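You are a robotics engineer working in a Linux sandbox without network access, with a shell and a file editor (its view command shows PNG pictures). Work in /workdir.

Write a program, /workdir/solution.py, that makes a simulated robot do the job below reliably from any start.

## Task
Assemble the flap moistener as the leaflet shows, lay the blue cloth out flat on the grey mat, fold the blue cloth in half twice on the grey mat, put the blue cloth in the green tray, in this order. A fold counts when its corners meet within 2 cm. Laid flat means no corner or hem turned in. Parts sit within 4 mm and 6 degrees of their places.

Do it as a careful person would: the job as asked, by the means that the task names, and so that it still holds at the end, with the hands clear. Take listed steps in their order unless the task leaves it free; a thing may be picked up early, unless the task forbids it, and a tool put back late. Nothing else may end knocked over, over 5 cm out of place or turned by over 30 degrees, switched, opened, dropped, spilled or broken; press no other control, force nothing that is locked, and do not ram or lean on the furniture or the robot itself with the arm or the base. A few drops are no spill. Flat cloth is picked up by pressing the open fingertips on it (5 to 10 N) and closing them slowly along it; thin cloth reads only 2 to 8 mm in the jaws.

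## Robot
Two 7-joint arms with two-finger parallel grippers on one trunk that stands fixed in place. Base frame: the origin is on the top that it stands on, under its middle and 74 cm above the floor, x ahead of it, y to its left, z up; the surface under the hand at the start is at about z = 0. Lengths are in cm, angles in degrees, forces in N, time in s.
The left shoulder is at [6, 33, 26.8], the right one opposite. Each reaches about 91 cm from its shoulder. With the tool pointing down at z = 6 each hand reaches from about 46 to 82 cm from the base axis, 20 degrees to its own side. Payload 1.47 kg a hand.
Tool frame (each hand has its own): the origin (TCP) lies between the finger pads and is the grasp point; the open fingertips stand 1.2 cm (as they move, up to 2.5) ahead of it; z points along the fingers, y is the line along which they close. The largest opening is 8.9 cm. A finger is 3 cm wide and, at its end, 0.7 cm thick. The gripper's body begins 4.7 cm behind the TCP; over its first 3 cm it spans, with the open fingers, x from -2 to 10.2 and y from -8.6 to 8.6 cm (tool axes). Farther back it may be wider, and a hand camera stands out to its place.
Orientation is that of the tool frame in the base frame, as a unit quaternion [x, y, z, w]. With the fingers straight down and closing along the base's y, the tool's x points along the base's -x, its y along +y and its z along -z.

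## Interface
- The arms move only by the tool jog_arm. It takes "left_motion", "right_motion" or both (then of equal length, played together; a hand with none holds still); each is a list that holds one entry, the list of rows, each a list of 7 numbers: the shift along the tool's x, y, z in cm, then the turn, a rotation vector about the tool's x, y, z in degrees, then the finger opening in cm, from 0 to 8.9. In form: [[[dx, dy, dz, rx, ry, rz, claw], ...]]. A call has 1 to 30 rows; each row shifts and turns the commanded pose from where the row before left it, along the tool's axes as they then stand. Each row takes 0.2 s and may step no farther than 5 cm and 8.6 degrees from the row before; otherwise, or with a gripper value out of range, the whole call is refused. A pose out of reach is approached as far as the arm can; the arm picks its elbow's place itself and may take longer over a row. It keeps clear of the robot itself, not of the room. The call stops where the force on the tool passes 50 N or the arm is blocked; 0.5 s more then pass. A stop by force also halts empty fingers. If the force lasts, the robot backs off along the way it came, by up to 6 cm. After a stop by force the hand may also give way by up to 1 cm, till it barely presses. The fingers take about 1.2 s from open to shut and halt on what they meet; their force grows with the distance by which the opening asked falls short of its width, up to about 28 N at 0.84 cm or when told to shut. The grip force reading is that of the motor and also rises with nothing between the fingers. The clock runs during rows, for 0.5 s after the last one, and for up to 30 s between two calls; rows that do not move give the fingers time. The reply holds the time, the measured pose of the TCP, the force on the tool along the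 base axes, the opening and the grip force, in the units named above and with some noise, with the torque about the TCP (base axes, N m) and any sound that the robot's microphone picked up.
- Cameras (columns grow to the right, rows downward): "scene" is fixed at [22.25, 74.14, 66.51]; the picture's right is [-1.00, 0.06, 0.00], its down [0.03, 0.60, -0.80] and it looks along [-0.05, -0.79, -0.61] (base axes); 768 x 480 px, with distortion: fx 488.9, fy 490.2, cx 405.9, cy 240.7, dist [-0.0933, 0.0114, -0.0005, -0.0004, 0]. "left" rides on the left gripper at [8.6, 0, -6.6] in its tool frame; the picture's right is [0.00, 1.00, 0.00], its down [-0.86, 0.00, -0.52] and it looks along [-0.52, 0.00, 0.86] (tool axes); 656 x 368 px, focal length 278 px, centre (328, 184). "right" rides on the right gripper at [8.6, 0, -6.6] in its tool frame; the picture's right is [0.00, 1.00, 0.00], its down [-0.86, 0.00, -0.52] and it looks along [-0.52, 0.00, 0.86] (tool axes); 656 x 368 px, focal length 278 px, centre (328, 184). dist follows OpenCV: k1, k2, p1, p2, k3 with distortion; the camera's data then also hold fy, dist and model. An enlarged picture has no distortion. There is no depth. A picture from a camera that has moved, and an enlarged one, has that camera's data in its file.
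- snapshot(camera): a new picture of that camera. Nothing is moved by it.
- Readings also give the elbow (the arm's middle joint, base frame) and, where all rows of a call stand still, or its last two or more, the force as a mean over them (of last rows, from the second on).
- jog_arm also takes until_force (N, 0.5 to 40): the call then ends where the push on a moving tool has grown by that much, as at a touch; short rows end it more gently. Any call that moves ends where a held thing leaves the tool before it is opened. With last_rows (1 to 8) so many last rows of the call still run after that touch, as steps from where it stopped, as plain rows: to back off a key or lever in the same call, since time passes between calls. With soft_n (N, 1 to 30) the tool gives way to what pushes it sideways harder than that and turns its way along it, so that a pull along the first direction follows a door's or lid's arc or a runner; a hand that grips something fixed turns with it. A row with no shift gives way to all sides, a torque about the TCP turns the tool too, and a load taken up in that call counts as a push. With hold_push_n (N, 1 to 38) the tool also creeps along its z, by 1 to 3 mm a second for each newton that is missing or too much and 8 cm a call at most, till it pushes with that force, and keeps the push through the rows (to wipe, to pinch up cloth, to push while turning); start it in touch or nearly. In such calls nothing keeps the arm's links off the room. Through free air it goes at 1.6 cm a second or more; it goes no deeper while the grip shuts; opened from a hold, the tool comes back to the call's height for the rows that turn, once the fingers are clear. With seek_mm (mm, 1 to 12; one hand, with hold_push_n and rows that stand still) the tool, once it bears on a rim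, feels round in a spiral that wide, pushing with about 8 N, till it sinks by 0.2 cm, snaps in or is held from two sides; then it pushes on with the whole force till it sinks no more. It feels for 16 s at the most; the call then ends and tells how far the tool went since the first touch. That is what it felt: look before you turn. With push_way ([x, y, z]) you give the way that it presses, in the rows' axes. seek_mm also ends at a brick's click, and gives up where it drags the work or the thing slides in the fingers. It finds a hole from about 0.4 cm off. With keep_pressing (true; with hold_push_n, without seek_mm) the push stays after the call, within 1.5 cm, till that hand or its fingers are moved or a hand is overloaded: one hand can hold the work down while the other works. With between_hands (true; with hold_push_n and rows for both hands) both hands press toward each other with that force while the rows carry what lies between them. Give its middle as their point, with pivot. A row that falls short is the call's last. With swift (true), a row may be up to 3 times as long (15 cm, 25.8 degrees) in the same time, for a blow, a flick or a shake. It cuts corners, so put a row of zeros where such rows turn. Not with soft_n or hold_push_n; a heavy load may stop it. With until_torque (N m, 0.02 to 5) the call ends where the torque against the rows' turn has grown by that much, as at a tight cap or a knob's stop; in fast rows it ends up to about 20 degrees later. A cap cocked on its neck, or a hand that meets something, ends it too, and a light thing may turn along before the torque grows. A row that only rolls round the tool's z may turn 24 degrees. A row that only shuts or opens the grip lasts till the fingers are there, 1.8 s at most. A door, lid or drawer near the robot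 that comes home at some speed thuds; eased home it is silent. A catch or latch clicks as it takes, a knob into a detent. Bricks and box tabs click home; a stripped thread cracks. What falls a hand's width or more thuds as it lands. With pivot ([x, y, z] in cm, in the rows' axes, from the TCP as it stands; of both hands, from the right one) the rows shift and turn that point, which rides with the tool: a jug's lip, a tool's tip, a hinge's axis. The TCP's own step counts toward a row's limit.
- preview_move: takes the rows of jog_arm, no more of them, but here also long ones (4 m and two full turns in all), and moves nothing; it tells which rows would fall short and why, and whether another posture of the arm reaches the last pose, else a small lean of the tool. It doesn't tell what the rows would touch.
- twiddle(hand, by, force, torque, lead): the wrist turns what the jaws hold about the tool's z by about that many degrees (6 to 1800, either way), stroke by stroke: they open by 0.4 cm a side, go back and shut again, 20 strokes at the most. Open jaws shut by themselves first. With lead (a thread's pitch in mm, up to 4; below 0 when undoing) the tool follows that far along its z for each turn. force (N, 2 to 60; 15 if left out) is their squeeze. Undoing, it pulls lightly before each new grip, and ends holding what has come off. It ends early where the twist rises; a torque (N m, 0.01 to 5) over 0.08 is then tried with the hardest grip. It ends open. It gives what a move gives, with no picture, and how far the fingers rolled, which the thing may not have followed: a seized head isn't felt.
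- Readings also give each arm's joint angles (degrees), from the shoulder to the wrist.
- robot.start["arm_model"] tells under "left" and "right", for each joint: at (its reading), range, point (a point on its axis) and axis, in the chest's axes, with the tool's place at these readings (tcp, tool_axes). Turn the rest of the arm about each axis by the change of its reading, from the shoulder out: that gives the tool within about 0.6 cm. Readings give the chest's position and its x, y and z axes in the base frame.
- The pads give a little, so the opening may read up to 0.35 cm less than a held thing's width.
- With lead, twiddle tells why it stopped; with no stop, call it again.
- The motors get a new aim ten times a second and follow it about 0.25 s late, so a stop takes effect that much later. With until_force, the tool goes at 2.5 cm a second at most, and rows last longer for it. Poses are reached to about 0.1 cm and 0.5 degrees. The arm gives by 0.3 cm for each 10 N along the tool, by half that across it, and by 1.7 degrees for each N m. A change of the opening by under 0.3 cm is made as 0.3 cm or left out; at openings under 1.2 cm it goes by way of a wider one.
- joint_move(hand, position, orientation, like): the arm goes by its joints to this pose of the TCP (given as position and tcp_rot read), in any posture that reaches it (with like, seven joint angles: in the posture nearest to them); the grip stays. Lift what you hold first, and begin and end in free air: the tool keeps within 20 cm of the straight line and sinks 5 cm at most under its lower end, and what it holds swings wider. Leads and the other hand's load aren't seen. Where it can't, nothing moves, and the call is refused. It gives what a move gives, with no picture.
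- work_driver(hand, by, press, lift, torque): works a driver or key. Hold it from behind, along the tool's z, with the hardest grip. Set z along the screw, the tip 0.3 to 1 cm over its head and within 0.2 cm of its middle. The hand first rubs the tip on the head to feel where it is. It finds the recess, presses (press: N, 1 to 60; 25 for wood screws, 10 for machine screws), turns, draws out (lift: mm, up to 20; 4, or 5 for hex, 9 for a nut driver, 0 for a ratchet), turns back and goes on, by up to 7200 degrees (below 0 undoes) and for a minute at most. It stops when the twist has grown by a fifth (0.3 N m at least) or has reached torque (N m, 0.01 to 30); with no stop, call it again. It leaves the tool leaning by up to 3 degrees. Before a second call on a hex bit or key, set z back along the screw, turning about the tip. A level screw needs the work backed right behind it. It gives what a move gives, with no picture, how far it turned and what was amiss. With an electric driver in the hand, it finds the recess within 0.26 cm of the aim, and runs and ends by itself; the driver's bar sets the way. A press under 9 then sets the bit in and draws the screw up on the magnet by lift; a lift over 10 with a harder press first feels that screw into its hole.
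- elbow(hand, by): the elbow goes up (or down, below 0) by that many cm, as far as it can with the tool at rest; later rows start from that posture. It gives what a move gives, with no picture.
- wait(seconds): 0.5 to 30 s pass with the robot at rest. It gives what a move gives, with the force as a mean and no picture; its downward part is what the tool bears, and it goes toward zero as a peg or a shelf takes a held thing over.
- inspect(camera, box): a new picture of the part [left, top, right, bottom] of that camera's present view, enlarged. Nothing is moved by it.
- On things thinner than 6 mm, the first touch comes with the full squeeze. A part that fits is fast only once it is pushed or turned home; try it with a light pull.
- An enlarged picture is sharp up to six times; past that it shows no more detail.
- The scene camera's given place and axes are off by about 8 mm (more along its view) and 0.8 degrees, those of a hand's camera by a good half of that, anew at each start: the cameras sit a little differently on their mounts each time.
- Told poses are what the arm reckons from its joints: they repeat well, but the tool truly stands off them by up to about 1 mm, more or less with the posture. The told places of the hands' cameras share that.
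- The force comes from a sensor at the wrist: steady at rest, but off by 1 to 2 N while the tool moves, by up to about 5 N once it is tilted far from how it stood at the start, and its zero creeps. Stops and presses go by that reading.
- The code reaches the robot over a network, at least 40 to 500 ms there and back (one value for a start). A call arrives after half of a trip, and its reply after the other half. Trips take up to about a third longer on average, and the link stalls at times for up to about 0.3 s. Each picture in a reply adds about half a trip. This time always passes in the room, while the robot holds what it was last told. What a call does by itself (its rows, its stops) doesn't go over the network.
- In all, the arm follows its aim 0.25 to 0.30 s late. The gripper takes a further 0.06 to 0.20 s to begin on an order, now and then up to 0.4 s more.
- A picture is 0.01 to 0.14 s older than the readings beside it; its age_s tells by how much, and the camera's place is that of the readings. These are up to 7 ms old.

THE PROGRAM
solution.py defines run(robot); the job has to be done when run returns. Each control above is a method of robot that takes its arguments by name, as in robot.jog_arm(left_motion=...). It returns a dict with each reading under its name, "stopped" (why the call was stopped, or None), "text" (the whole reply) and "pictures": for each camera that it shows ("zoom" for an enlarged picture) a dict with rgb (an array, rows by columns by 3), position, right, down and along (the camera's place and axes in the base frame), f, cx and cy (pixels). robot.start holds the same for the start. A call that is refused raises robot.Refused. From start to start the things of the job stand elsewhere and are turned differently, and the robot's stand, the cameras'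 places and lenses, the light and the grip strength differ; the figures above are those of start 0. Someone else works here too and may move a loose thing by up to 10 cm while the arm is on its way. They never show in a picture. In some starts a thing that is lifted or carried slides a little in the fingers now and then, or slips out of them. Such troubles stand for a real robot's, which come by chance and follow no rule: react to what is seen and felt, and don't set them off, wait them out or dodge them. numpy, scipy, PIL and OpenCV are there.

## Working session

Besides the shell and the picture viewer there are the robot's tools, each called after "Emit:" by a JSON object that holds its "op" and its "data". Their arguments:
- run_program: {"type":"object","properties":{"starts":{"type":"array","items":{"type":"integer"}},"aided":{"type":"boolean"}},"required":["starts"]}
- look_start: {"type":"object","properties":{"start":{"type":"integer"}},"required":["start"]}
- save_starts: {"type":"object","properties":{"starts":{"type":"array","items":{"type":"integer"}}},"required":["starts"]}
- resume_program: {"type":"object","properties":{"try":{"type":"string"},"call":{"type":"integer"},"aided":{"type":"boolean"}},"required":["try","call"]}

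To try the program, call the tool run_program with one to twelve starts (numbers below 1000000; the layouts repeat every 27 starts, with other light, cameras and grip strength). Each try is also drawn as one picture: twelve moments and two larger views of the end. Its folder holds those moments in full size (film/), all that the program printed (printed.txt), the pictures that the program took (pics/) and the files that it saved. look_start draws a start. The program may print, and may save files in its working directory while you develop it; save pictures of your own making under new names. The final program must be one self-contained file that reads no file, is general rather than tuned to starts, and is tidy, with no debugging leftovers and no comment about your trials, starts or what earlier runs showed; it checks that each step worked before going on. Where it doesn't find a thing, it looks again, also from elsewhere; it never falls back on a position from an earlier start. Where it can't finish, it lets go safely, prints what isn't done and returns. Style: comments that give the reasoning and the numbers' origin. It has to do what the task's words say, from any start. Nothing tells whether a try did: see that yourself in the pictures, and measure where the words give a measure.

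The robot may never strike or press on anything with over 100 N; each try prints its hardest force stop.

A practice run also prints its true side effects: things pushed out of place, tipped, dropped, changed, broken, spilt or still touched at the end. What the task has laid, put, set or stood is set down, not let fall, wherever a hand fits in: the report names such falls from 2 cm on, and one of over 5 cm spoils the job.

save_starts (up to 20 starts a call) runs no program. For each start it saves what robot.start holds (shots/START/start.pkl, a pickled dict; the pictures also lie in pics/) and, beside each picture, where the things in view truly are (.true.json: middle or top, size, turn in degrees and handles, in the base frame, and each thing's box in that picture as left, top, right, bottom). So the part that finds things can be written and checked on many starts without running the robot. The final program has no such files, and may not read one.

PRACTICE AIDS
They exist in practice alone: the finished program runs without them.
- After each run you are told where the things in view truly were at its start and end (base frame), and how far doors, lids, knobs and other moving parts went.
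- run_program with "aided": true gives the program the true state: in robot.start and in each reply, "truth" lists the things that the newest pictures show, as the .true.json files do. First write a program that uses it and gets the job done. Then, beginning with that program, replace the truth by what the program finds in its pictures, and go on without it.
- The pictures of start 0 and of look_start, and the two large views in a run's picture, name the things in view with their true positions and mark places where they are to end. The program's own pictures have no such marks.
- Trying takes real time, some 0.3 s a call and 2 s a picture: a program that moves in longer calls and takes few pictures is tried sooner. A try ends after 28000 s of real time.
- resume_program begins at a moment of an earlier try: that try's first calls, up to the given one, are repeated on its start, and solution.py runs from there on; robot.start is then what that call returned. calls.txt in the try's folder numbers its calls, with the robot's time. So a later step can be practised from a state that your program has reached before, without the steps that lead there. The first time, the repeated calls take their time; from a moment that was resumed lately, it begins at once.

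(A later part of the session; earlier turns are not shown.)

```bash
cd /workdir; cat dev/exp18.py dev/exp20.py dev/exp17.py dev/clothlog.py dev/which.py dev/tail.py dev/devlib.py dev/t_plan.py dev/build.sh dev/go.sh dev/res.sh dev/state.py dev/mkstate.py dev/outs.py
```

```text
def K(): return np.array(SPY[0].T['blue cloth']['own_corners'])
def report(tag, goal=None, d=None):
    k = K(); D = np.linalg.norm(k[:, None] - k[None], axis=2) + 99 * np.eye(4)
    if d is None: log('  ##', tag, 'D %.1f xy %.1f' % (max(dist(a, b) for a in k for b in k), max(dist(a[:2], b[:2]) for a in k for b in k)), k.tolist()); return
    log('  ##', tag, 'near', D.min(1), *['%d(in %.1f as %.1f z %.1f)' % (i, (x[:2] - goal) @ d, (x[:2] - goal) @ left_of(d), x[2]) for i, x in enumerate(k)])
def arc(grip, goal, side, tilt, low, beyond, brush=0):
    out = -goal.inward; end = goal.xy + out * beyond; half = dist(grip.xy, end) / 2; swing = wrap(heading(out) - heading(grip.inward))
    spots = [*grip.spots(side), *(Spot(grip.xy + (end - grip.xy) * s, low + z * (half - low), side + swing * s, 0, out * tilt * t)
            for s, z, t in ((0.04, 0.2, 0), (0.22, 0.68, 0.15), (0.48, 0.92, 0.4), (0.72, 0.75, 0.7), (0.92, 0.3, 0.95), (1, 0, 1)))]
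    side += swing
    if brush: return spots + [Spot(end + out * 1.0, low, side, 2, out * tilt), Spot(end + out * (1 + brush), V.get('bz', low), side, 2, out * tilt), Spot(end + out * (1 + brush), 7, side, 2, out * tilt / 2)]
    back = at(out * np.sin(np.radians(tilt)), np.cos(np.radians(tilt)))
    return spots + [Spot(end, low - 0.7 * np.sin(np.radians(tilt)), side, 1.5, out * tilt), Spot(end + back[:2] * 3, low + back[2] * 3, side, 1.5, out * tilt), Spot(end + back[:2] * 3, 8, side, 1.5, out * tilt / 2)]
def lead_out(job, poses):
    job.lead(poses[2:-3], 2.0); log('   at', *[a.tips() for a in poses[0]], *[a.opening for a in poses[0]])
    job.rig.jog({a: job.rig.line((a.aim_p, a.aim_r, 0), poses[-3][a], count=4) + [poses[-3][a]] * 2 for a in poses[0]})
    job.rig.move_both(poses[-2:-1], 1.0); job.rig.move_both(poses[-1:], 3.0)
    for a in poses[0]: a.busy = False
def corner_grip(quad, k, pinch, along=None):
    c = quad[k]; u, v = unit(quad[(k + 1) % 4] - c), unit(quad[k - 1] - c)
    if along is None: return Grip(c, unit(u + v), pinch)
    u, v = (u, v) if abs(u @ along) > 0.7 else (v, u)
    return Grip(c + v * 1.8, u, pinch)
def fold(job, outline, out, pinch, tilt, low, beyond, brush, hem=None):
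    quad, best = outline.quad(), (-4.0, None); order = np.argsort(quad @ out)
    for ks in (order[:2], order[1::-1]):
        pairs = {}
        for arm, k in zip(job.arms, ks):
            g = next(j for j in order[2:] if (j - k) % 2); along = out if hem is not None and (quad[k] - quad.mean(axis=0)) @ hem > 0 else None
            pairs[arm] = (corner_grip(quad, k, pinch, along), corner_grip(quad, g, pinch, along))
        for turned in itertools.product((0, 1), repeat=2):
            ways = {arm: arc(g, h, g.sides[w], tilt, low, beyond, brush) for (arm, (g, h)), w in zip(pairs.items(), turned)}
            for arm, (g, h) in pairs.items():
                if hem is not None and abs(g.inward @ hem) < 0.3:
                    for x in ways[arm]: x.__init__(x.tip + at(hem, 0) * -0.8 * (x.tip[2] <= 0), x.tip[2], x.side, x.opening, x.lean + hem * 18)
            score, poses = job.planner.plan([dict(zip(ways, spots)) for spots in zip(*ways.values())], best[0])
            if poses is not None and score > best[0] and job.planner.passable(poses): best = (score, poses, pairs)
    if best[1] is None: raise Trouble('no plan')
    _, poses, pairs = best; log('fold score', best[0], [np.degrees(np.arccos(-p[1][2, 2])).round() for p in poses[1].values()])
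    job.pinch({arm: pair[0] for arm, pair in pairs.items()}, poses, outline); lead_out(job, poses)
    edge = quad[order[2:]].mean(axis=0); job.centre = (edge + quad.mean(axis=0)) / 2
    return edge
def start_job(robot):
    robot, rig, mat = resumed(robot)
    return Folder(rig, mat, np.mean(robot.T['blue cloth']['own_corners'], axis=0), [])
def run(robot):
    job = start_job(robot); log(V)
    outline = job.look()
    if V.get('to'): job.slide(outline, np.r_[V['to'], 0]); outline = job.look()
    a, b = way(V['d1']), way(V['d2']); edge = fold(job, outline, a, V['p1'], V['t1'], V['z1'], V['b1'], V['br1']); outline = job.look(26, 36, 0.4); report('fold1', edge, -a)
    if V.get('s1'):
        quad = outline.quad()
        for c in sorted(quad, key=lambda c: -c @ a)[:2]: job.stroke(c, unit(unit(edge - c) - a), V['s1'])
        outline = job.look(26, 36, 0.4); report('stroked', edge, -a)
    fold(job, outline, b, V['p2'], V['t2'], V['z2'], V['b2'], V['br2'], -a if V['hem'] else None); outline = job.look(16, 28, 0.7); report('fold2')
    if V.get('s2'):
        c = max(outline.quad(), key=lambda c: c @ (a + b)); job.stroke(c, -unit(a + b), V['s2']); outline = job.look(16, 28, 0.7); report('stroked')
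    if V.get('p3'):
        tray = job.rig.obstacles.pop('tray'); job.planner.known.clear()
        to_tray(job, outline, a, b, tray, V); job.look(20, 30, 1.1); report('tray')
def to_tray(job, outline, a, b, tray, V):
    quad, best = outline.quad(), (-3, None); middle = quad.mean(axis=0)
    out = {'K': a + b, 'M': -a - b, 'E1': -b, 'E4': b, 'E3': a}[V['hold']]; n = 2 if V['hold'][0] == 'E' else 1
    corner = quad[np.argsort(-quad @ out)[:n]].mean(axis=0); grip = Grip(corner + a * V.get('o3', 0), unit(middle - corner), V['p3']); half = dist(middle, corner); hang = 2 * half - V['p3'][1]
    for arm, toward, side in itertools.product(job.arms, range(45 * (n == 1), 360, 90), grip.sides):
        onward = way(heading(tray.axes[:, 0]) + toward); end = tray.centre[:2] + onward * (half - V['p3'][1] - 1); turned = side + heading(onward) - heading(-grip.inward)
        take = [*grip.spots(side), Spot(grip.xy + grip.inward * 1, 5, side), Spot(grip.xy + grip.inward * hang * 0.6, hang + 4, side)]
        lay = [Spot(end - onward * back, z, turned, 0, onward * V['t3'] * t) for back, z, t in ((hang + 1, hang + 5, 0), (hang + 0.5, hang + 0.5, 0), (0.55 * hang, 0.7 * hang, 0.4), (2, 5, 0.9), (0, V['z3'], 1))]
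        plans = [job.planner.plan([{arm: spot} for spot in spots], best[0]) for spots in (take, lay)]
        if min(plans[0][0], plans[1][0]) > best[0]: best = (min(plans[0][0], plans[1][0]), plans[0][1], plans[1][1], arm, onward)
    if best[1] is None: raise Trouble('no plan 3')
    _, take, lay, arm, onward = best
    job.pinch({arm: grip}, take, outline); job.lead(take[2:], 2.0)
    load = np.array([(x, 0, z, 2.0) for x in (-6, 0, 6) for z in (hang / 2, hang + 1)])
    job.rig.travel(arm, *lay[0][arm], load=load); job.lead(lay[1:], 1.5); job.release([arm]); job.centre = tray.centre[:2]
    return onward
SC = {}
def peek(job, tag, arm=None):
    robot = job.rig.robot; arm = arm or job.arms[0]
    if not SC: SC.update(robot._r.snapshot(camera='scene')['pictures']['scene'])
    d = at(arm.tips(), max(arm.tips()[2] - 1, 1.5)) - SC['position']; u = SC['cx'] + SC['f'] * (d @ SC['right']) / (d @ SC['along']); v = SC['cy'] + SC['f'] * (d @ SC['down']) / (d @ SC['along'])
    r = robot.inspect(camera='scene', box=[int(u - 48), int(v - 30), int(u + 48), int(v + 30)]); im = r['pictures']['zoom']['rgb']
    im = cv2.resize((255 * (im[..., ::-1] / 255.) ** 0.6).astype(np.uint8), (384, 240), interpolation=cv2.INTER_AREA); cv2.putText(im, tag, (4, 18), 0, 0.6, (0, 255, 255), 2)
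    PEEKS.append(im); n = 4; rows = [np.hstack((PEEKS + [im * 0] * n)[i:i + n]) for i in range(0, len(PEEKS), n)]; cv2.imwrite('peek.png', np.vstack(rows))
PEEKS = []
_jog = Rig.jog
JOB = []
def _pj(s, paths, **o):
    r = _jog(s, paths, **o); a = [x for x in paths if x.busy or x.tips()[2] < 5]
    if V.get('peek') and JOB and a and a[0].tips()[2] < 6 and 'until_force' not in o: peek(JOB[0], '%d %s z%.1f' % (SPY[0].n, a[0].name[0], a[0].tips()[2]), a[0])
    return r
Rig.jog = _pj
_sj = start_job
def start_job(robot):
    JOB.append(_sj(robot)); return JOB[0]
def run(robot):
    job = start_job(robot); log(V); outline = job.look(16, 28, 0.7); a, b = way(0), way(-90)
    if V.get('s2'):
        c = max(outline.quad(), key=lambda c: c @ (a + b)); job.stroke(c, -unit(a + b), V['s2']); outline = job.look(16, 28, 0.7); report('stroked')
    tray = job.rig.obstacles.pop('tray'); job.planner.known.clear()
    onward = to_tray(job, outline, a, b, tray, V); outline = job.look(20, 30, 1.1); report('tray')
    c = max(outline.quad(), key=lambda c: c @ onward); job.stroke(c, -onward, 7.5); job.look(20, 30, 1.1); report('stroked')
def corners(tag, goals=None):
    K = np.array(SPY[0].T['blue cloth']['own_corners'])
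    if goals:
        for g in goals:
            c = g.xy - g.inward * FOLD_PINCH[1]; near = K[np.argsort(np.linalg.norm(K[:, :2] - c, axis=1))[:2]]
            log('  ##', tag, 'D %.1f' % dist(*near), *['(in %.1f as %.1f z %.1f)' % ((k[:2] - c) @ g.inward, (k[:2] - c) @ left_of(g.inward), k[2]) for k in near])
    else: log('  ##', tag, 'D %.1f xy %.1f' % (max(dist(a, b) for a in K for b in K), max(dist(a[:2], b[:2]) for a in K for b in K)), K[:, 2])
_wrap(ClothHands, 'stroke', lambda s, a, r: '%s %.1f %s' % (a[0], a[2], r))
_wrap(ClothHands, 'slide', lambda s, a, r: '%s -> %s' % (a[0].centre, a[1]))
def run(robot):
    global FOLD_PINCH, HEM_PINCH
    s = which(robot)
    if s in (1, 5, 9, 14, 25): FOLD_PINCH = (2.4, 2.7)
    if s in (1, 5, 11, 13, 20): Folder.TILT = 35
    if s in (13, 11, 1, 3, 2): HEM_PINCH = (2.6, 2.8)
    log('variant', s, FOLD_PINCH, Folder.TILT, HEM_PINCH)
    rig, job, tray = cloth_job(robot)
    outline = job.lay_flat(); builtins.print('flat')
    a = job.fold_once(outline); outline = job.look(26, 36, 0.4); corners('fold1', job.goals)
    for g in job.goals: job.stroke(g.xy - g.inward * FOLD_PINCH[1], g.inward, 7.0)
    outline = job.look(26, 36, 0.4); corners('stroked', job.goals)
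    b = job.fold_again(outline, a, tray); outline = job.look(16, 28, 0.7); corners('fold2')
    del rig.obstacles['tray']; job.planner.known.clear()
    job.to_tray(outline, (a, b), tray); outline = job.look(20, 30, 1.1); corners('tray'); builtins.print('done')
def tc(tag):
    s = SPY[0]; t = s.T.get('blue cloth')
    if t: log(s.n, tag, 'truth', t['own_corners'], t['lies_open'], t['top_z'])
def _look(s, a, r):
    tc('look'); q = r.quad()
    pickle.dump(dict(n=SPY[0].n, loop=r.loop, corners=[(c.xy, c.angle) for c in r.corners], truth=SPY[0].T.get('blue cloth')), OUTS); OUTS.flush()
    return 'area %.2f long %.0f sides %s cut %s over %.1f hems %s' % (r.area / CLOTH_SIDE ** 2, dist(*[c.xy for c in r.ends()]), sides_of(q), np.array([-r.depth(c) for c in q]), s.overhang(q), [round(h[0], 2) for h in r.hems()[:3]])
OUTS = open('outs.pkl', 'wb')
_wrap(ClothHands, 'look', _look)
_wrap(ClothHands, 'pinched', lambda s, a, r: '%s +%.1f %s o %.2f f %s' % (a[0].name, a[1], a[0].tips(), a[0].opening, a[0].force))
_wrap(ClothHands, 'still_there', lambda s, a, r: None if min(x[1] for x in s.agreement) > 0.85 else '%s %s' % (r, np.array(s.agreement).ravel()))
_wrap(Spreader, 'stretch', lambda s, a, r: '%.1f %s %s' % (r, s.arms[0].force, s.arms[1].force))
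_wrap(Spreader, 'spread', lambda s, a, r: '%s %s' % (a[3], r))
_wrap(Spreader, 'trail', lambda s, a, r: '')
_lay = Spreader.laying
_rel = ClothHands.release
def _release(s, *a):
    log(SPY[0].n, 'release', *['%s %s %d %.2f' % (x.name[0], x.tips(), side_of(x.r), x.opening) for x in a[0]]); _rel(s, *a)
ClothHands.release = _release
def cloth_job(robot):
    robot = Spy(robot); rig = Rig(robot)
    mat, views = survey(rig)
    pickle.dump({h: rig.arms[h].mount for h in HANDS}, open('mounts.pkl', 'wb'))
    tray = rig.obstacles['tray'] = patch(views, greenness, 0.12, 1.1, 200)
    job = Assembly(rig, mat, views)
    b = patch(views, navy, 0.9, 3.3, 70)
    pickle.dump((mat, rig.obstacles.keys().__repr__()), open('mat.pkl', 'wb'))
    pickle.dump({n: (type(o).__name__, o.__dict__) for n, o in rig.obstacles.items()}, open('room.pkl', 'wb'))
    return rig, Folder(rig, mat, b.centre, [Box(job.well.p, job.well.yaw, 10.4, 7.6, 6)]), tray
def finish(rig, job, tray, outline):
    a = job.fold_once(outline); outline = job.look(26, 36, 0.4)
    b = job.fold_again(outline, a, tray); outline = job.look(16, 28, 0.7)
    del rig.obstacles['tray']; job.planner.known.clear()
    job.to_tray(outline, (a, b), tray); outline = job.look(20, 30, 1.1)
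KEYS = {(39.01, -3.42, 29.02): 0, (37.02, 12.82, 35.31): 1, (36.34, 14.65, 35.22): 2, (38.47, -7.21, 35.34): 3, (44.28, 13.66, 29.13): 4, (37.06, 12.71, 33.71): 5, (38.71, 51.1, 32.05): 6, (38.88, 4.24, 30.57): 7, (45.57, -8.11, 27.4): 8, (38.99, -3.53, 27.53): 9, (38.68, 6.12, 31.48): 10, (45.19, 10.37, 27.34): 11, (48.57, -8.87, 25.11): 12, (38.79, 5.19, 29.45): 13, (36.94, 13.01, 35.1): 14, (42.87, 17.21, 28.23): 15, (45.88, 5.94, 24.86): 16, (46.27, -0.14, 25.44): 17, (46.28, -0.65, 27.43): 18, (56.7, 6.63, 26.03): 19, (43.13, 16.77, 27.16): 20, (38.62, 6.47, 29.14): 21, (38.87, -4.76, 27.69): 22, (37.93, 9.89, 29.03): 23, (37.72, 10.51, 31.34): 24, (38.49, -7.35, 31.79): 25, (38.64, 6.28, 33.72): 26, (38.92, -4.0, 28.96): 27, (38.77, 5.32, 30.91): 28}
def which(robot): return min(KEYS.items(), key=lambda k: dist(k[0], robot.start["left_position"]))[1]
run = guarded(run)
# ---- DEV ONLY ----
import builtins, pickle, time
_log = open('log.txt', 'w')
np.set_printoptions(precision=2, suppress=True, linewidth=200)
def log(*a): builtins.print(*a, file=_log, flush=True)
class Spy:
    def __init__(s, robot):
        s._r = robot; s.start = robot.start; s.Refused = robot.Refused; s.T = {}; s.n = 0; s.calls = open('spy.txt', 'w'); s.t0 = time.time(); s.note(robot.start); s.pics = []
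        s.keep('start', robot.start); SPY.append(s)
    def note(s, r):
        for x in r.get('truth', []): s.T.setdefault(x['name'], {}).update(x)
        if 'left_position' in r: s.last = r
    def keep(s, tag, r):
        for c, p in r.get('pictures', {}).items():
            q = {k: v for k, v in p.items() if k != 'rgb'}; q['png'] = cv2.imencode('.png', p['rgb'][..., ::-1])[1]
            s.pics.append(dict(n=s.n, tag=tag, cam=c, pic=q, truth=r.get('truth'), read={k: v for k, v in s.last.items() if k.startswith(('left_', 'right_', 'time'))}))
            pickle.dump(s.pics[-1], open('pics.pkl', 'ab'))
    def __getattr__(s, name):
        f = getattr(s._r, name)
        def call(**k):
            s.n += 1
            try: r = f(**k)
            except s._r.Refused as e:
                builtins.print(s.n, name, 'REFUSED', e, file=s.calls, flush=True); raise
            s.note(r); s.keep(k.get('camera', name), r)
            hs = [h for h in HANDS if h + '_motion' in k or k.get('hand') == h]
            o = {a: b for a, b in k.items() if not a.endswith('_motion') and a not in ('position', 'orientation', 'like', 'hand')}
            msg = [x[:170] for x in r['text'].split('\n') if 'left_position' in r and not x.startswith(('left_', 'right_', 'chest', 'time_s')) and 'joints allow' not in x]
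            builtins.print(s.n, '%.0f' % (time.time() - s.t0), r.get('time_s', ''), name, o, *['%s%d p%s f%s o%s q%s' % (h[0].upper(), len(k[h + '_motion'][0]) if h + '_motion' in k else 0, r[h + '_position'], r[h + '_wrist_force'], r[h + '_opening'], [int(x) for x in r[h + '_joint angles']]) for h in hs if h + '_position' in r], *msg, file=s.calls, flush=True)
< truncated lines 193-276 >
...  rs=[go(o,a,b,24.0) for _,a,b in o.hems()]; out+=' hem %s'%[r and r[1] for r in rs]+lap()
    rs=[r for r in rs if r]
    if rs:
        bed=rs[0][0]; o=square(bed[1],bed[2])
        a,b=min(((a,b) for _,a,b in o.hems()),key=lambda ab:(ab[0].xy+ab[1].xy)@way(bed[2])); r=go(o,a,b,24.0); out+=' again %s'%(r and r[1])+lap()
        if r: bed=r[0]; o=square(bed[1],bed[2])
        try:
            a=job.fold_once(o); o=square(bed[1]+a*7,heading(a),14.2); out+=' f1>%d'%heading(a)
            b=job.fold_again(o,a,Box(T['green tray']['top'],0,21,21,2.2)); o=square(bed[1]+a*7+b*7,heading(a),14.2,14.2); out+=' f2>%d'%heading(b)
            t=rig.obstacles.pop('green tray',None) or Box(T['green tray']['top'],T['green tray']['yaw'],21,21,2.2); job.planner.known.clear(); job.to_tray(o,(a,b),t); out+=' tray'
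        except Trouble as e: out+=' '+str(e)
    print(out+lap(),flush=True)
#!/bin/bash
cd /workdir; cat src/[a-y]_*.py dev/devlib.py "$@" > solution.py; python3 -m py_compile solution.py; date
#!/bin/bash
# go.sh expfile 'python overrides'
cd /workdir/dev
echo "V = dict(p1=(3.8,2.6,2), t1=35, z1=1.8, b1=0.6, br1=0, p2=(4.2,2.8,4), t2=35, z2=2.0, b2=0.3, br2=0, to=(35.5,12.5), d1=-90, d2=0, hem=0, p3=(5,3.2,5), t3=35, z3=2.5); V.update($2)" > v.py
./build.sh dev/clothlog.py dev/state.py dev/v.py dev/$1 dev/tail.py
#!/bin/bash
# res.sh n : logs and montage of the newest n runs
cd /workdir/dev; R=$(ls ../runs | tail -$1)
for r in $R; do echo "== $r"; grep -v " look " ../runs/$r/log.txt | grep -v "## flat\|release" | grep -v "^  File\|^    \|^Trace\|^$" | cut -c1-230; done; H=${H:-17} python3 outs.py ${2:-6} ${3:-0.8} $R
import base64
STATES = pickle.loads(base64.b64decode(b'gASV7hkAAAAAAABdlH2UKIwFc3RhcnSUSw2MBWV4dHJhlH2UKIwJYXJtX21vZGVslH2UKIwEbGVmdJR9lCiMAmF0lF2UKEdARBXCj1wo9kfAItHrhR64Ukc/weuFHrhR7EdAXQcKPXCj10e/nrhR64UeuEdAUleuFHrhSEfAYXYUeuFHrmWMBXJhbmdllF2UKF2UKEfAZeAAAAAAAEdAZeAAAAAAAGVdlChHwF0AAAAAAABHQF2AAAAAAABlXZQoR8Bl4AAAAAAAR0Bl4AAAAAAAZV2UKEfACAAAAAAAAEdAZqAAAAAAAGVdlChHwGXgAAAAAABHQGXgAAAAAABlXZQoR8BXwAAAAAAAR0BmQAAAAAAAZV2UKEfAZeAAAAAAAEdAZeAAAAAAAGVljAVwb2ludJRdlChdlChHQBgAAAAAAABHQECAAAAAAABHAAAAAAAAAABlXZQoR0AYAAAAAAAAR0BAgAAAAAAARwAAAAAAAAAAZV2UKEdAArhR64UeuEdAQguFHrhR7EdAPOj1wo9cKWVdlChHQBko9cKPXClHQEBeuFHrhR9HQD3FHrhR64VlXZQoR0BAgAAAAAAAR0AkKPXCj1wpR0A7WZmZmZmaZV2UKEdAQIAAAAAAAEdAJCj1wo9cKUdAO1mZmZmZmmVdlChHQENmZmZmZmZHQBSuFHrhR65HQDGj1wo9cKRlZYwEYXhpc5RdlChdlChHAAAAAAAAAABHAAAAAAAAAABHv/AAAAAAAABlXZQoRz/kpKjBVMmGRz/oc4HX2/SIRwAAAAAAAAAAZV2UKEc/v/lyR0U470e/uwIMSbpeNUe/75I6Kcd5p2VdlChHP+SzZ6D5CWxHP+hnOB19v0hHPzo24uscQy1lXZQoR7/nYEGJN0vHRz/j0vGp++dtRz/SZML4N7SiZV2UKEc/5LQ5WBBiTkc/6GZmZmZmZkc/TX2/SH/LkmVdlChHPzo24uscQy1Hv1iTdLxqfvpHP/AAAAAAAABlZYwGc2xpZGVzlF2UKImJiYmJiYlljAN0Y3CUXZQoR0BDZR64UeuFR0AUzMzMzMzNR0AFR64UeuFIZYwJdG9vbF9heGVzlF2UKF2UKEe/8AAAAAAAAEc/Kjbi6xxDLUc/Ojbi6xxDLWVdlChHPyo24uscQy1HP/AAAAAAAABHP1iTdLxqfvplXZQoR786NuLrHEMtRz9Yk3S8an76R7/wAAAAAAAAZWV1jAVyaWdodJR9lChoCV2UKEdAUKFHrhR64UfAQ9hR64UeuEfAS2euFHrhSEdAX6zMzMzMzUfAP/XCj1wo9kdAVCHrhR64UkfAY2FHrhR64WVoC12UKF2UKEfAZeAAAAAAAEdAZeAAAAAAAGVdlChHwF0AAAAAAABHQF2AAAAAAABlXZQoR8Bl4AAAAAAAR0Bl4AAAAAAAZV2UKEfACAAAAAAAAEdAZqAAAAAAAGVdlChHwGXgAAAAAABHQGXgAAAAAABlXZQoR8BXwAAAAAAAR0BmQA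AAAAAAZV2UKEfAZeAAAAAAAEdAZeAAAAAAAGVlaBRdlChdlChHQBgAAAAAAABHwECAAAAAAABHAAAAAAAAAABlXZQoR0AYAAAAAAAAR8BAgAAAAAAARwAAAAAAAAAAZV2UKEe/91wo9cKPXEfASRR64UeuFEdANozMzMzMzWVdlChHQAtHrhR64UhHwEjeuFHrhR9HQDh64UeuFHtlXZQoR0BCYUeuFHrhR8BDY9cKPXCkR0A5UeuFHrhSZV2UKEdAQmFHrhR64UfAQ2PXCj1wpEdAOVHrhR64UmVdlChHQEXTMzMzMzNHwEHLhR64UexHQC89cKPXCj1lZWgdXZQoXZQoRwAAAAAAAAAARwAAAAAAAAAARz/wAAAAAAAAZV2UKEe/7Vmz0HyEtkc/2X9itq59VkcAAAAAAAAAAGVdlChHv9BJul41P31Hv+K+36Q/5clHP+ifvnbItDllXZQoR7/RysCDEm6YRz/pzgdfb9IgRz/gtDlYEGJOZV2UKEc/7KFh5Pdl/kc/2pD/lyR0VEe/xRgqmTC+DmVdlChHv9rwBo24usdHP+0G9pRGc4JHvyo24uscQy1lXZQoR78aNuLrHEMtR78zqSowVTJhR7/wAAAAAAAAZWVoJl2UKImJiYmJiYllaChdlChHQEXTMzMzMzNHwEHLhR64UexHP+R64UeuFHtlaCpdlChdlChHv/AAAAAAAABHP1OpKjBVMmFHPxo24uscQy1lXZQoRz9TqSowVTJhRz/wAAAAAAAAR78zqSowVTJhZV2UKEe/Gjbi6xxDLUe/M6kqMFUyYUe/8AAAAAAAAGVldXWMDmNoZXN0IHBvc2l0aW9ulF2UKEe/hHrhR64Ue0eAAAAAAAAAAEdAOso9cKPXCmWMCHBpY3R1cmVzlH2UKIwEbGVmdJR9lCiMAWaUR0BxWAAAAAAAjANyZ2KUjBZudW1weS5fY29yZS5tdWx0aWFycmF5lIwMX3JlY29uc3RydWN0lJOUjAVudW1weZSMB25kYXJyYXmUk5RLAIWUQwFilIeUUpQoSwFNcAFNkAJLAIeUaFuMBWR0eXBllJOUjAJ1MZSJiIeUUpQoSwOMAXyUTk5OSv////9K/////0sAdJRiiUMAlHSUYnWMBXJpZ2h0lH2UKGhWR0BxWAAAAAAAaFdoWmhdSwCFlGhfh5RSlChLAU1wAU2QAksAh5RoZ4loanSUYnV1dYwGbW91bnRzlH2UKIwEbGVmdJRoWmhdSwCFlGhfh5RSlChLAUsGhZRoZIwCZjiUiYiHlFKUKEsDjAE8lE5OTkr/////Sv////9LAHSUYolDMPCS3xFDG8+/YqHvkdTQyj8/nS//U67uv4qL61A+fNW/Py/+SNEk4b/B10eS7E3WP5R0lGKMBXJpZ2h0lGhaaF1LAIWUaF+HlFKUKEsBSwaFlGh8iUMwYwUWfV5Xur/f7Ax3HOLQv0S0i2wmyui/mw+iK6HV0L8BA2zGNE2zP1W4Q11DPNa/lHSUYnWMA21hdJRoWmhdSwCFlGhfh5RSlChLAUsDhZRoZIwCZjiUiYiHlFKUKEsDaH1OTk5K/////0r/////SwB0lGKJQxhDaf6uI0o8QNYpiL+JCzNAmOTjFVR/VkCUdJRijAFUlH2UKIwObW9pc3RlbmVyIGZvb3SUfZQojARuYW1llIwObW9pc3RlbmVyIGZvb3SUjAZjZW50cmWUXZQoR0AmZmZmZmZmR8AbmZmZmZmaRz/pmZmZmZmaZYwEc2l6ZZRdlChHQCZmZmZmZmZHQCAAAAAAAABHP/mZmZmZmZpljAN5YXeUR8BYQAAAAAAAjAR0aWx0lEsAjApmb290X3RvcF96lF2UKEcAAAAAAAAAAEc/+ZmZmZmZmmWMA2JveJRdlChNVwFNGwFNiwFNQwFldYwJYmx1ZSB3ZWxslH2UKGiXjAlibHVlIHdlbGyUaJldlChHQDUZmZmZmZpHwDUzMzMzMzNHQATMzMzMzM1laJtdlChHQCDMzMzMzM1HQBZmZmZmZmZHQBTMzMzMzM1laJ1HwFgAAAAAAABonksAaJ9dlChHAAAAAAAAAABHQBTMzMzMzM1laKFdlChNmwFL803BAU0RAWV1jAlmZWx0IHdpY2uUfZQoaJeMCWZlbHQgd2lja5RomV2UKEdAGmZmZmZmZkfAM2ZmZmZmZkc/7MzMzMzMzWVom12UKEdAEAAAAAAAAEdAEAAAAAAAAEc/+zMzMzMzM2VonUdAV4AAAAAAAGieSwBon12UKEcAAAAAAAAAAEc/+zMzMzMzM2VooV2UKE2eAU04AU2wAU1KAWV1jAx3aGl0ZSByb2xsZXKUfZQoaJeMDHdoaXRlIHJvbGxlcpRomV2UKEdAPGZmZmZmZkfAO7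MzMzMzM0dAAZmZmZmZmmVom12UKEdADmZmZmZmZkdADmZmZmZmZkdAIZmZmZmZmmVonUfAFAAAAAAAAGieS1pon12UKEc/uZmZmZmZmkdAEMzMzMzMzWVooV2UKEsASwBLRUsaZXWMDHN0ZWVsIGNvbGxhcpR9lChol4wMc3RlZWwgY29sbGFylGiZXZQoR0BCGZmZmZmaR8AdMzMzMzMzRz/jMzMzMzMzZWibXZQoR0AjmZmZmZmaR0AZMzMzMzMzRz/xmZmZmZmaZWidR0AsAAAAAAAAaJ5LAGifXZQoRwAAAAAAAAAARz/xmZmZmZmaZWihXZQoS71LGU0NAUt3ZXWMCmJsdWUgY2xvdGiUfZQoaJeMCmJsdWUgY2xvdGiUaJldlChHQDnMzMzMzM1HQDazMzMzMzNHQAJmZmZmZmZljAdjb3JuZXJzlF2UKF2UKEdAOIAAAAAAAEdAKJmZmZmZmkc/yZmZmZmZmmVdlChHQECmZmZmZmZHQDuZmZmZmZpHP+zMzMzMzM1lXZQoR0A2TMzMzMzNR0BADMzMzMzNRz+5mZmZmZmaZV2UKEdANYAAAAAAAEdALmZmZmZmZkc/4AAAAAAAAGVljAV0b3BfepRHQBoAAAAAAACMC293bl9jb3JuZXJzlF2UKF2UKEdANWZmZmZmZkdAOGZmZmZmZkc/2ZmZmZmZmmVdlChHQDiAAAAAAABHQCiZmZmZmZpHP8mZmZmZmZplXZQoR0A2AAAAAAAAR0A15mZmZmZmR0ASAAAAAAAAZV2UKEdANkzMzMzMzUdAQAzMzMzMzUc/uZmZmZmZmmVljAlsaWVzX29wZW6URz/MKPXCj1wpaKFdlChNsAFLAE02AksuZXWMCGdyZXkgbWF0lH2UKGiXjAhncmV5IG1hdJSMA3RvcJRdlChHQDxMzMzMzM1HQDMAAAAAAABHAAAAAAAAAABlaJtdlChHQEcAAAAAAABHQEEAAAAAAABlaJ1HwFaAAAAAAAB1jApncmVlbiB0cmF5lH2UKGiXjApncmVlbiB0cmF5lGjVXZQoR0BBMzMzMzMzR8BG2ZmZmZmaRz/ZmZmZmZmaZWibXZQoR0A1ZmZmZmZmR0A1ZmZmZmZmR0ABmZmZmZmaZWidR8BWgAAAAAAAaJldlChHQEEzMzMzMzNHwEbZmZmZmZpHP/GZmZmZmZplaJ5LAGifXZQoRwAAAAAAAAAAR0ABmZmZmZmaZWihXZQoSwBLOUstS5RldYwMcm9sbGVyIGNob2NrlH2UKGiXjAxyb2xsZXIgY2hvY2uUaJldlChHQDyZmZmZmZpHwDuzMzMzMzNHP+MzMzMzMzNlaJtdlChHQBQAAAAAAABHQBMzMzMzMzNHP/MzMzMzMzNlaJ1HwFgAAAAAAABonksAaJ9dlChHAAAAAAAAAABHP/MzMzMzMzNlaKFdlChLDUsVS0VLH2V1jBFtb2lzdGVuZXIgbGVhZmxldJR9lChol4wRbW9pc3RlbmVyIGxlYWZsZXSUaJldlChHQE/zMzMzMzNHwC2ZmZmZmZpHQCqZmZmZmZplaJtdlChHQEUAAAAAAABHQDNMzMzMzM1HQDqAAAAAAABlaJ1HwFYAAAAAAABonksAaJ9dlChHAAAAAAAAAABHQDqAAAAAAABlaKFdlChLAEu+TVcBTXABZXV1jARyb29tlH2UKIwHbGVhZmxldJSMBUJvYXJklH2UKIwGY2VudHJllGhaaF1LAIWUaF+HlFKUKEsBSwOFlGhkjAJmOJSJiIeUUpQoSwNofU5OTkr/////Sv////9LAHSUYolDGNH18YAnyE9AlVu9c974K8AAAAAAAIAqQJR0lGKMBGF4ZXOUaFpoXUsAhZRoX4eUUpQoSwFLA0sDhpRo+olDSFDc98lY3qE/ZwW/eAL77z8AAAAAAAAAAGcFv3gC+++/UNz3yVjeoT8AAAAAAAAAAAAAAAAAAAAAAAAAAAAAAAAAAAAAAADwP5R0lGKMBGhhbGaUaFpoXUsAhZRoX4eUUpQoSwFLA4WUaPqJQxhZY8+PCEI3QM3MzMzMTCNAAAAAAACAKkCUdJRidYaUjAR3YWxslIwEV2FsbJR9lCiMAnh5lGhaaF1LAIWUaF+HlFKUKEsBSwKFlGj6iUMQtFNW6IgyU0ArI/+nQwkzQJR0lGKMBm5vcm1hbJRoWmhdSwCFlGhfh5RSlChLAUsChZRo+olDEKRF//b//+8/wgtmdPgAKL+UdJRidYaUjAZzaGlydHOUjANCb3iUfZQoaPNoWmhdSwCFlGhfh5RSlChLAUsDhZRo+olDGAAAAAAAgD1AAAAAAACAS0AAAAAAAAAMQJR0lGJo/mhaaF1LAIWUaF+HlFKUKEsBSwNLA4aUaPqJQ0gAAA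AAAACgPAAAAAAAAPC/AAAAAAAAAAAAAAAAAADwPwAAAAAAAKA8AAAAAAAAAAAAAAAAAAAAAAAAAAAAAAAAAAAAAAAA8D+UdJRiagUBAABoWmhdSwCFlGhfh5RSlChLAUsDhZRo+olDGAAAAAAAACdAAAAAAAAAJUAAAAAAAAAMQJR0lGJ1hpSMBHRyYXmUaiABAAB9lCho82haaF1LAIWUaF+HlFKUKEsBSwOFlGj6iUMYAAAAAAAgQUAAAAAAAEBHwJqZmZmZmfE/lHSUYmj+aFpoXUsAhZRoX4eUUpQoSwFLA0sDhpRo+olDSAAAAAAAAKA8AAAAAAAA8L8AAAAAAAAAAAAAAAAAAPA/AAAAAAAAoDwAAAAAAAAAAAAAAAAAAAAAAAAAAAAAAAAAAAAAAADwP5R0lGJqBQEAAGhaaF1LAIWUaF+HlFKUKEsBSwOFlGj6iUMYAAAAAAAAKEAAAAAAAIAmQJqZmZmZmfE/lHSUYnWGlIwFY2hvY2uUaiABAAB9lCho82haaF1LAIWUaF+HlFKUKEsBSwOFlGj6iUMYmGVmZmZmPEC0MzMzM7M8wDMzMzMzM+M/lHSUYmj+aFpoXUsAhZRoX4eUUpQoSwFLA0sDhpRo+olDSGhXPJtgwro/xmf4lB/T778AAAAAAAAAAMZn+JQf0+8/aFc8m2DCuj8AAAAAAAAAAAAAAAAAAAAAAAAAAAAAAAAAAAAAAADwP5R0lGJqBQEAAGhaaF1LAIWUaF+HlFKUKEsBSwOFlGj6iUMYAAAAAAAABkAAAAAAAAAGQDMzMzMzM+M/lHSUYnWGlIwEZm9vdJRqIAEAAH2UKGjzaFpoXUsAhZRoX4eUUpQoSwFLA4WUaPqJQxhYmJmZmZkmQCA2MzMzMxvAmpmZmZmZ6T+UdJRiaP5oWmhdSwCFlGhfh5RSlChLAUsDSwOGlGj6iUNIaFc8m2DCuj/GZ/iUH9PvvwAAAAAAAAAAxmf4lB/T7z9oVzybYMK6PwAAAAAAAAAAAAAAAAAAAAAAAAAAAAAAAAAAAAAAAPA/lHSUYmoFAQAAaFpoXUsAhZRoX4eUUpQoSwFLA4WUaPqJQxhmZmZmZmYWQAAAAAAAABBAmpmZmZmZ6T+UdJRidYaUjAR3ZWxslGogAQAAfZQoaPNoWmhdSwCFlGhfh5RSlChLAUsDhZRo+olDGHgyMzMzMzVAyDMzMzMzNcDNzMzMzMwEQJR0lGJo/mhaaF1LAIWUaF+HlFKUKEsBSwNLA4aUaPqJQ0hoVzybYMK6P8Zn+JQf0++/AAAAAAAAAADGZ/iUH9PvP2hXPJtgwro/AAAAAAAAAAAAAAAAAAAAAAAAAAAAAAAAAAAAAAAA8D+UdJRiagUBAABoWmhdSwCFlGhfh5RSlChLAUsDhZRo+olDGM3MzMzMzBBAZmZmZmZmBkDNzMzMzMwEQJR0lGJ1hpSMBHdpY2uUaiABAAB9lCho82haaF1LAIWUaF+HlFKUKEsBSwOFlGj6iUMY4DAzMzMzG0AAZ2ZmZmYzwDMzMzMzM+s/lHSUYmj+aFpoXUsAhZRoX4eUUpQoSwFLA0sDhpRo+olDSAAAAAAAAPA/AAAAAAAAAAAAAAAAAAAAAAAAAAAAAAAAAAAAAAAA8D8AAAAAAAAAAAAAAAAAAAAAAAAAAAAAAAAAAAAAAADwP5R0lGJqBQEAAGhaaF1LAIWUaF+HlFKUKEsBSwOFlGj6iUMYAAAAAAAAAEAAAAAAAAAAQDMzMzMzM+s/lHSUYnWGlIwGcm9sbGVylGogAQAAfZQoaPNoWmhdSwCFlGhfh5RSlChLAUsDhZRo+olDGJhlZmZmZjxAtDMzMzOzPMBmZmZmZmYAQJR0lGJo/mhaaF1LAIWUaF+HlFKUKEsBSwNLA4aUaPqJQ0hoVzybYMK6P8Zn+JQf0++/AAAAAAAAAADGZ/iUH9PvP2hXPJtgwro/AAAAAAAAAAAAAAAAAAAAAAAAAAAAAAAAAAAAAAAA8D+UdJRiagUBAABoWmhdSwCFlGhfh5RSlChLAUsDhZRo+olDGJqZmZmZmRFAZmZmZmZm/j9mZmZmZmYAQJR0lGJ1hpSMBmNvbGxhcpRqIAEAAH2UKGjzaFpoXUsAhZRoX4eUUpQoSwFLA4WUaPqJQxgomZmZmRlCQICcmZmZmR3AmpmZmZmZ4T+UdJRiaP5oWmhdSwCFlGhfh5RSlChLAUsDSwOGlGj6iUNIgAB6MvxM7z/2WEKs2ZzKvwAAAAAAAAAA9lhCrNmcyj+AAHoy/EzvPwAAAAAAAAAAAAAAAAAAAAAAAAAAAAAAAAAAAAAAAPA/lHSUYmoFAQAAaFpoXUsAhZRoX4eUUpQoSwFLA4WUaPqJQxiamZmZmZkTQDMzMzMzMwlAmp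mZmZmZ4T+UdJRidYaUdYwFc2NlbmWUaFpoXUsAhZRoX4eUUpQoSwFLA4WUaGSMAmY4lImIh5RSlChLA2h9Tk5OSv////9K/////0sAdJRiiUMYhetRuB6F/z+uR+F6FC4twEjhehSul11AlHSUYnVhLg=='))
STATE = {}

def resumed(robot):
    robot = Spy(robot); now = robot.wait(seconds=0.5); eye = robot.snapshot(camera='scene')['pictures']['scene']['position']
    STATE.update(min(STATES, key=lambda s: dist(s['scene'], eye)))
    robot.start = {**now, **STATE['extra']}; rig = Rig(robot)
    for h, a in rig.arms.items(): a.mount[:] = STATE['mounts'][h]; a.claw = 0 if a.opening < 1.2 else min(a.opening, 8.9)
    pickle.dump(STATE['mounts'], open('mounts.pkl', 'wb')); pickle.dump((STATE['mat'], ''), open('mat.pkl', 'wb'))
    if STATE['room']:
        for n, (c, d) in STATE['room'].items(): o = globals()[c].__new__(globals()[c]); o.__dict__.update(d); rig.obstacles[n] = o
    else: truth_obstacles(rig, STATE['T'])
    pickle.dump({n: (type(o).__name__, o.__dict__) for n, o in rig.obstacles.items()}, open('room.pkl', 'wb'))
    return robot, rig, STATE['mat']
# mkstate.py RUN... : embed what a resumed run needs (arm model, mounts, mat, obstacles) in dev/state.py
import sys,os,pickle,base64,json,glob,numpy as np
D=[]
for name in sys.argv[1:]:
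    run='/workdir/runs/'+name; s=int(run.split('start')[1])
    st=pickle.load(open(f'/workdir/shots/{s if s<29 else s%27}/start.pkl','rb'))
    extra={k:st[k] for k in ('arm_model','chest position')}
    extra['pictures']={h:dict(f=st['pictures'][h]['f'],rgb=np.zeros((368,656,0),np.uint8)) for h in('left','right')}
    T={}
    for f in glob.glob(f'/workdir/shots/{s if s<29 else s%27}/**/*.true.json',recursive=True):
        d=json.load(open(f)); d=d if isinstance(d,list) else d.get('things',d)
        for x in d: T.setdefault(x['name'],{}).update(x)
    room=pickle.load(open(run+'/room.pkl','rb')) if os.path.exists(run+'/room.pkl') else None
    D.append(dict(start=s,extra=extra,mounts=pickle.load(open(run+'/mounts.pkl','rb')),mat=pickle.load(open(run+'/mat.pkl','rb'))[0],T=T,room=room,scene=st['pictures']['scene']['position']))
open('state.py','w').write('import base64\nSTATES = pickle.loads(base64.b64decode(%r))\nSTATE = {}\n'%base64.b64encode(pickle.dumps(D))+'''
def resumed(robot):
    robot = Spy(robot); now = robot.wait(seconds=0.5); eye = robot.snapshot(camera='scene')['pictures']['scene']['position']
    STATE.update(min(STATES, key=lambda s: dist(s['scene'], eye)))
    robot.start = {**now, **STATE['extra']}; rig = Rig(robot)
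    for h, a in rig.arms.items(): a.mount[:] = STATE['mounts'][h]; a.claw = 0 if a.opening < 1.2 else min(a.opening, 8.9)
    pickle.dump(STATE['mounts'], open('mounts.pkl', 'wb')); pickle.dump((STATE['mat'], ''), open('mat.pkl', 'wb'))
    if STATE['room']:
        for n, (c, d) in STATE['room'].items(): o = globals()[c].__new__(globals()[c]); o.__dict__.update(d); rig.obstacles[n] = o
    else: truth_obstacles(rig, STATE['T'])
    pickle.dump({n: (type(o).__name__, o.__dict__) for n, o in rig.obstacles.items()}, open('room.pkl', 'wb'))
    return robot, rig, STATE['mat']
''')
from tops import *
# outs.py cols scale run:n,n | run (all) : ortho views of the cloth looks, with outline and true corners
ims=[];lab=[]
for a in sys.argv[3:]:
    run,_,ns=a.partition(':'); run='/workdir/runs/'+[d for d in sorted(os.listdir('/workdir/runs')) if d.endswith(run) or d==run][-1]; O={}
    f=open(run+'/outs.pkl','rb')
    while True:
        try: o=pickle.load(f); O[o['n']]=o
        except EOFError: break
    rig,vs,_=load(run,1,9999,pickle.load(open(run+'/mounts.pkl','rb'))) if 0 else (None,None,None)
    rb=type('R',(),{})(); rb.start=pickle.load(open('/workdir/shots/1/start.pkl','rb')); rig=Rig(rb); M=pickle.load(open(run+'/mounts.pkl','rb'))
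    for d in pics(run):
        if d['n'] in O and (not ns or str(d['n']) in ns.split(',')):
            o=O[d['n']]; h=d['tag']; rig.take(d['read']); rig.arms[h].mount[:]=M[h]; v=View(d['pic'],rig.arms[h],[])
            H=float(os.environ.get('H',20)); im,P=ortho(v,(o['loop'].min(0)+o['loop'].max(0))/2,int(H),int(160/H)); im=(255*(im/255.)**0.7).astype(np.uint8)
            for c,ang in o['corners']: cv2.circle(im,P(c),2,(0,255,0),-1)
            for i,k in enumerate((o['truth'] or {}).get('own_corners',[])): cv2.circle(im,P(k),5,(0,0,255),1); cv2.putText(im,str(i),(P(k)[0]+6,P(k)[1]),0,0.4,(0,255,255),1)
            ims.append(im); lab.append('%s:%d'%(run.split('start')[1],d['n']))
mont(ims,int(sys.argv[1]),'/workdir/view/a.png',float(sys.argv[2]),lab)
```

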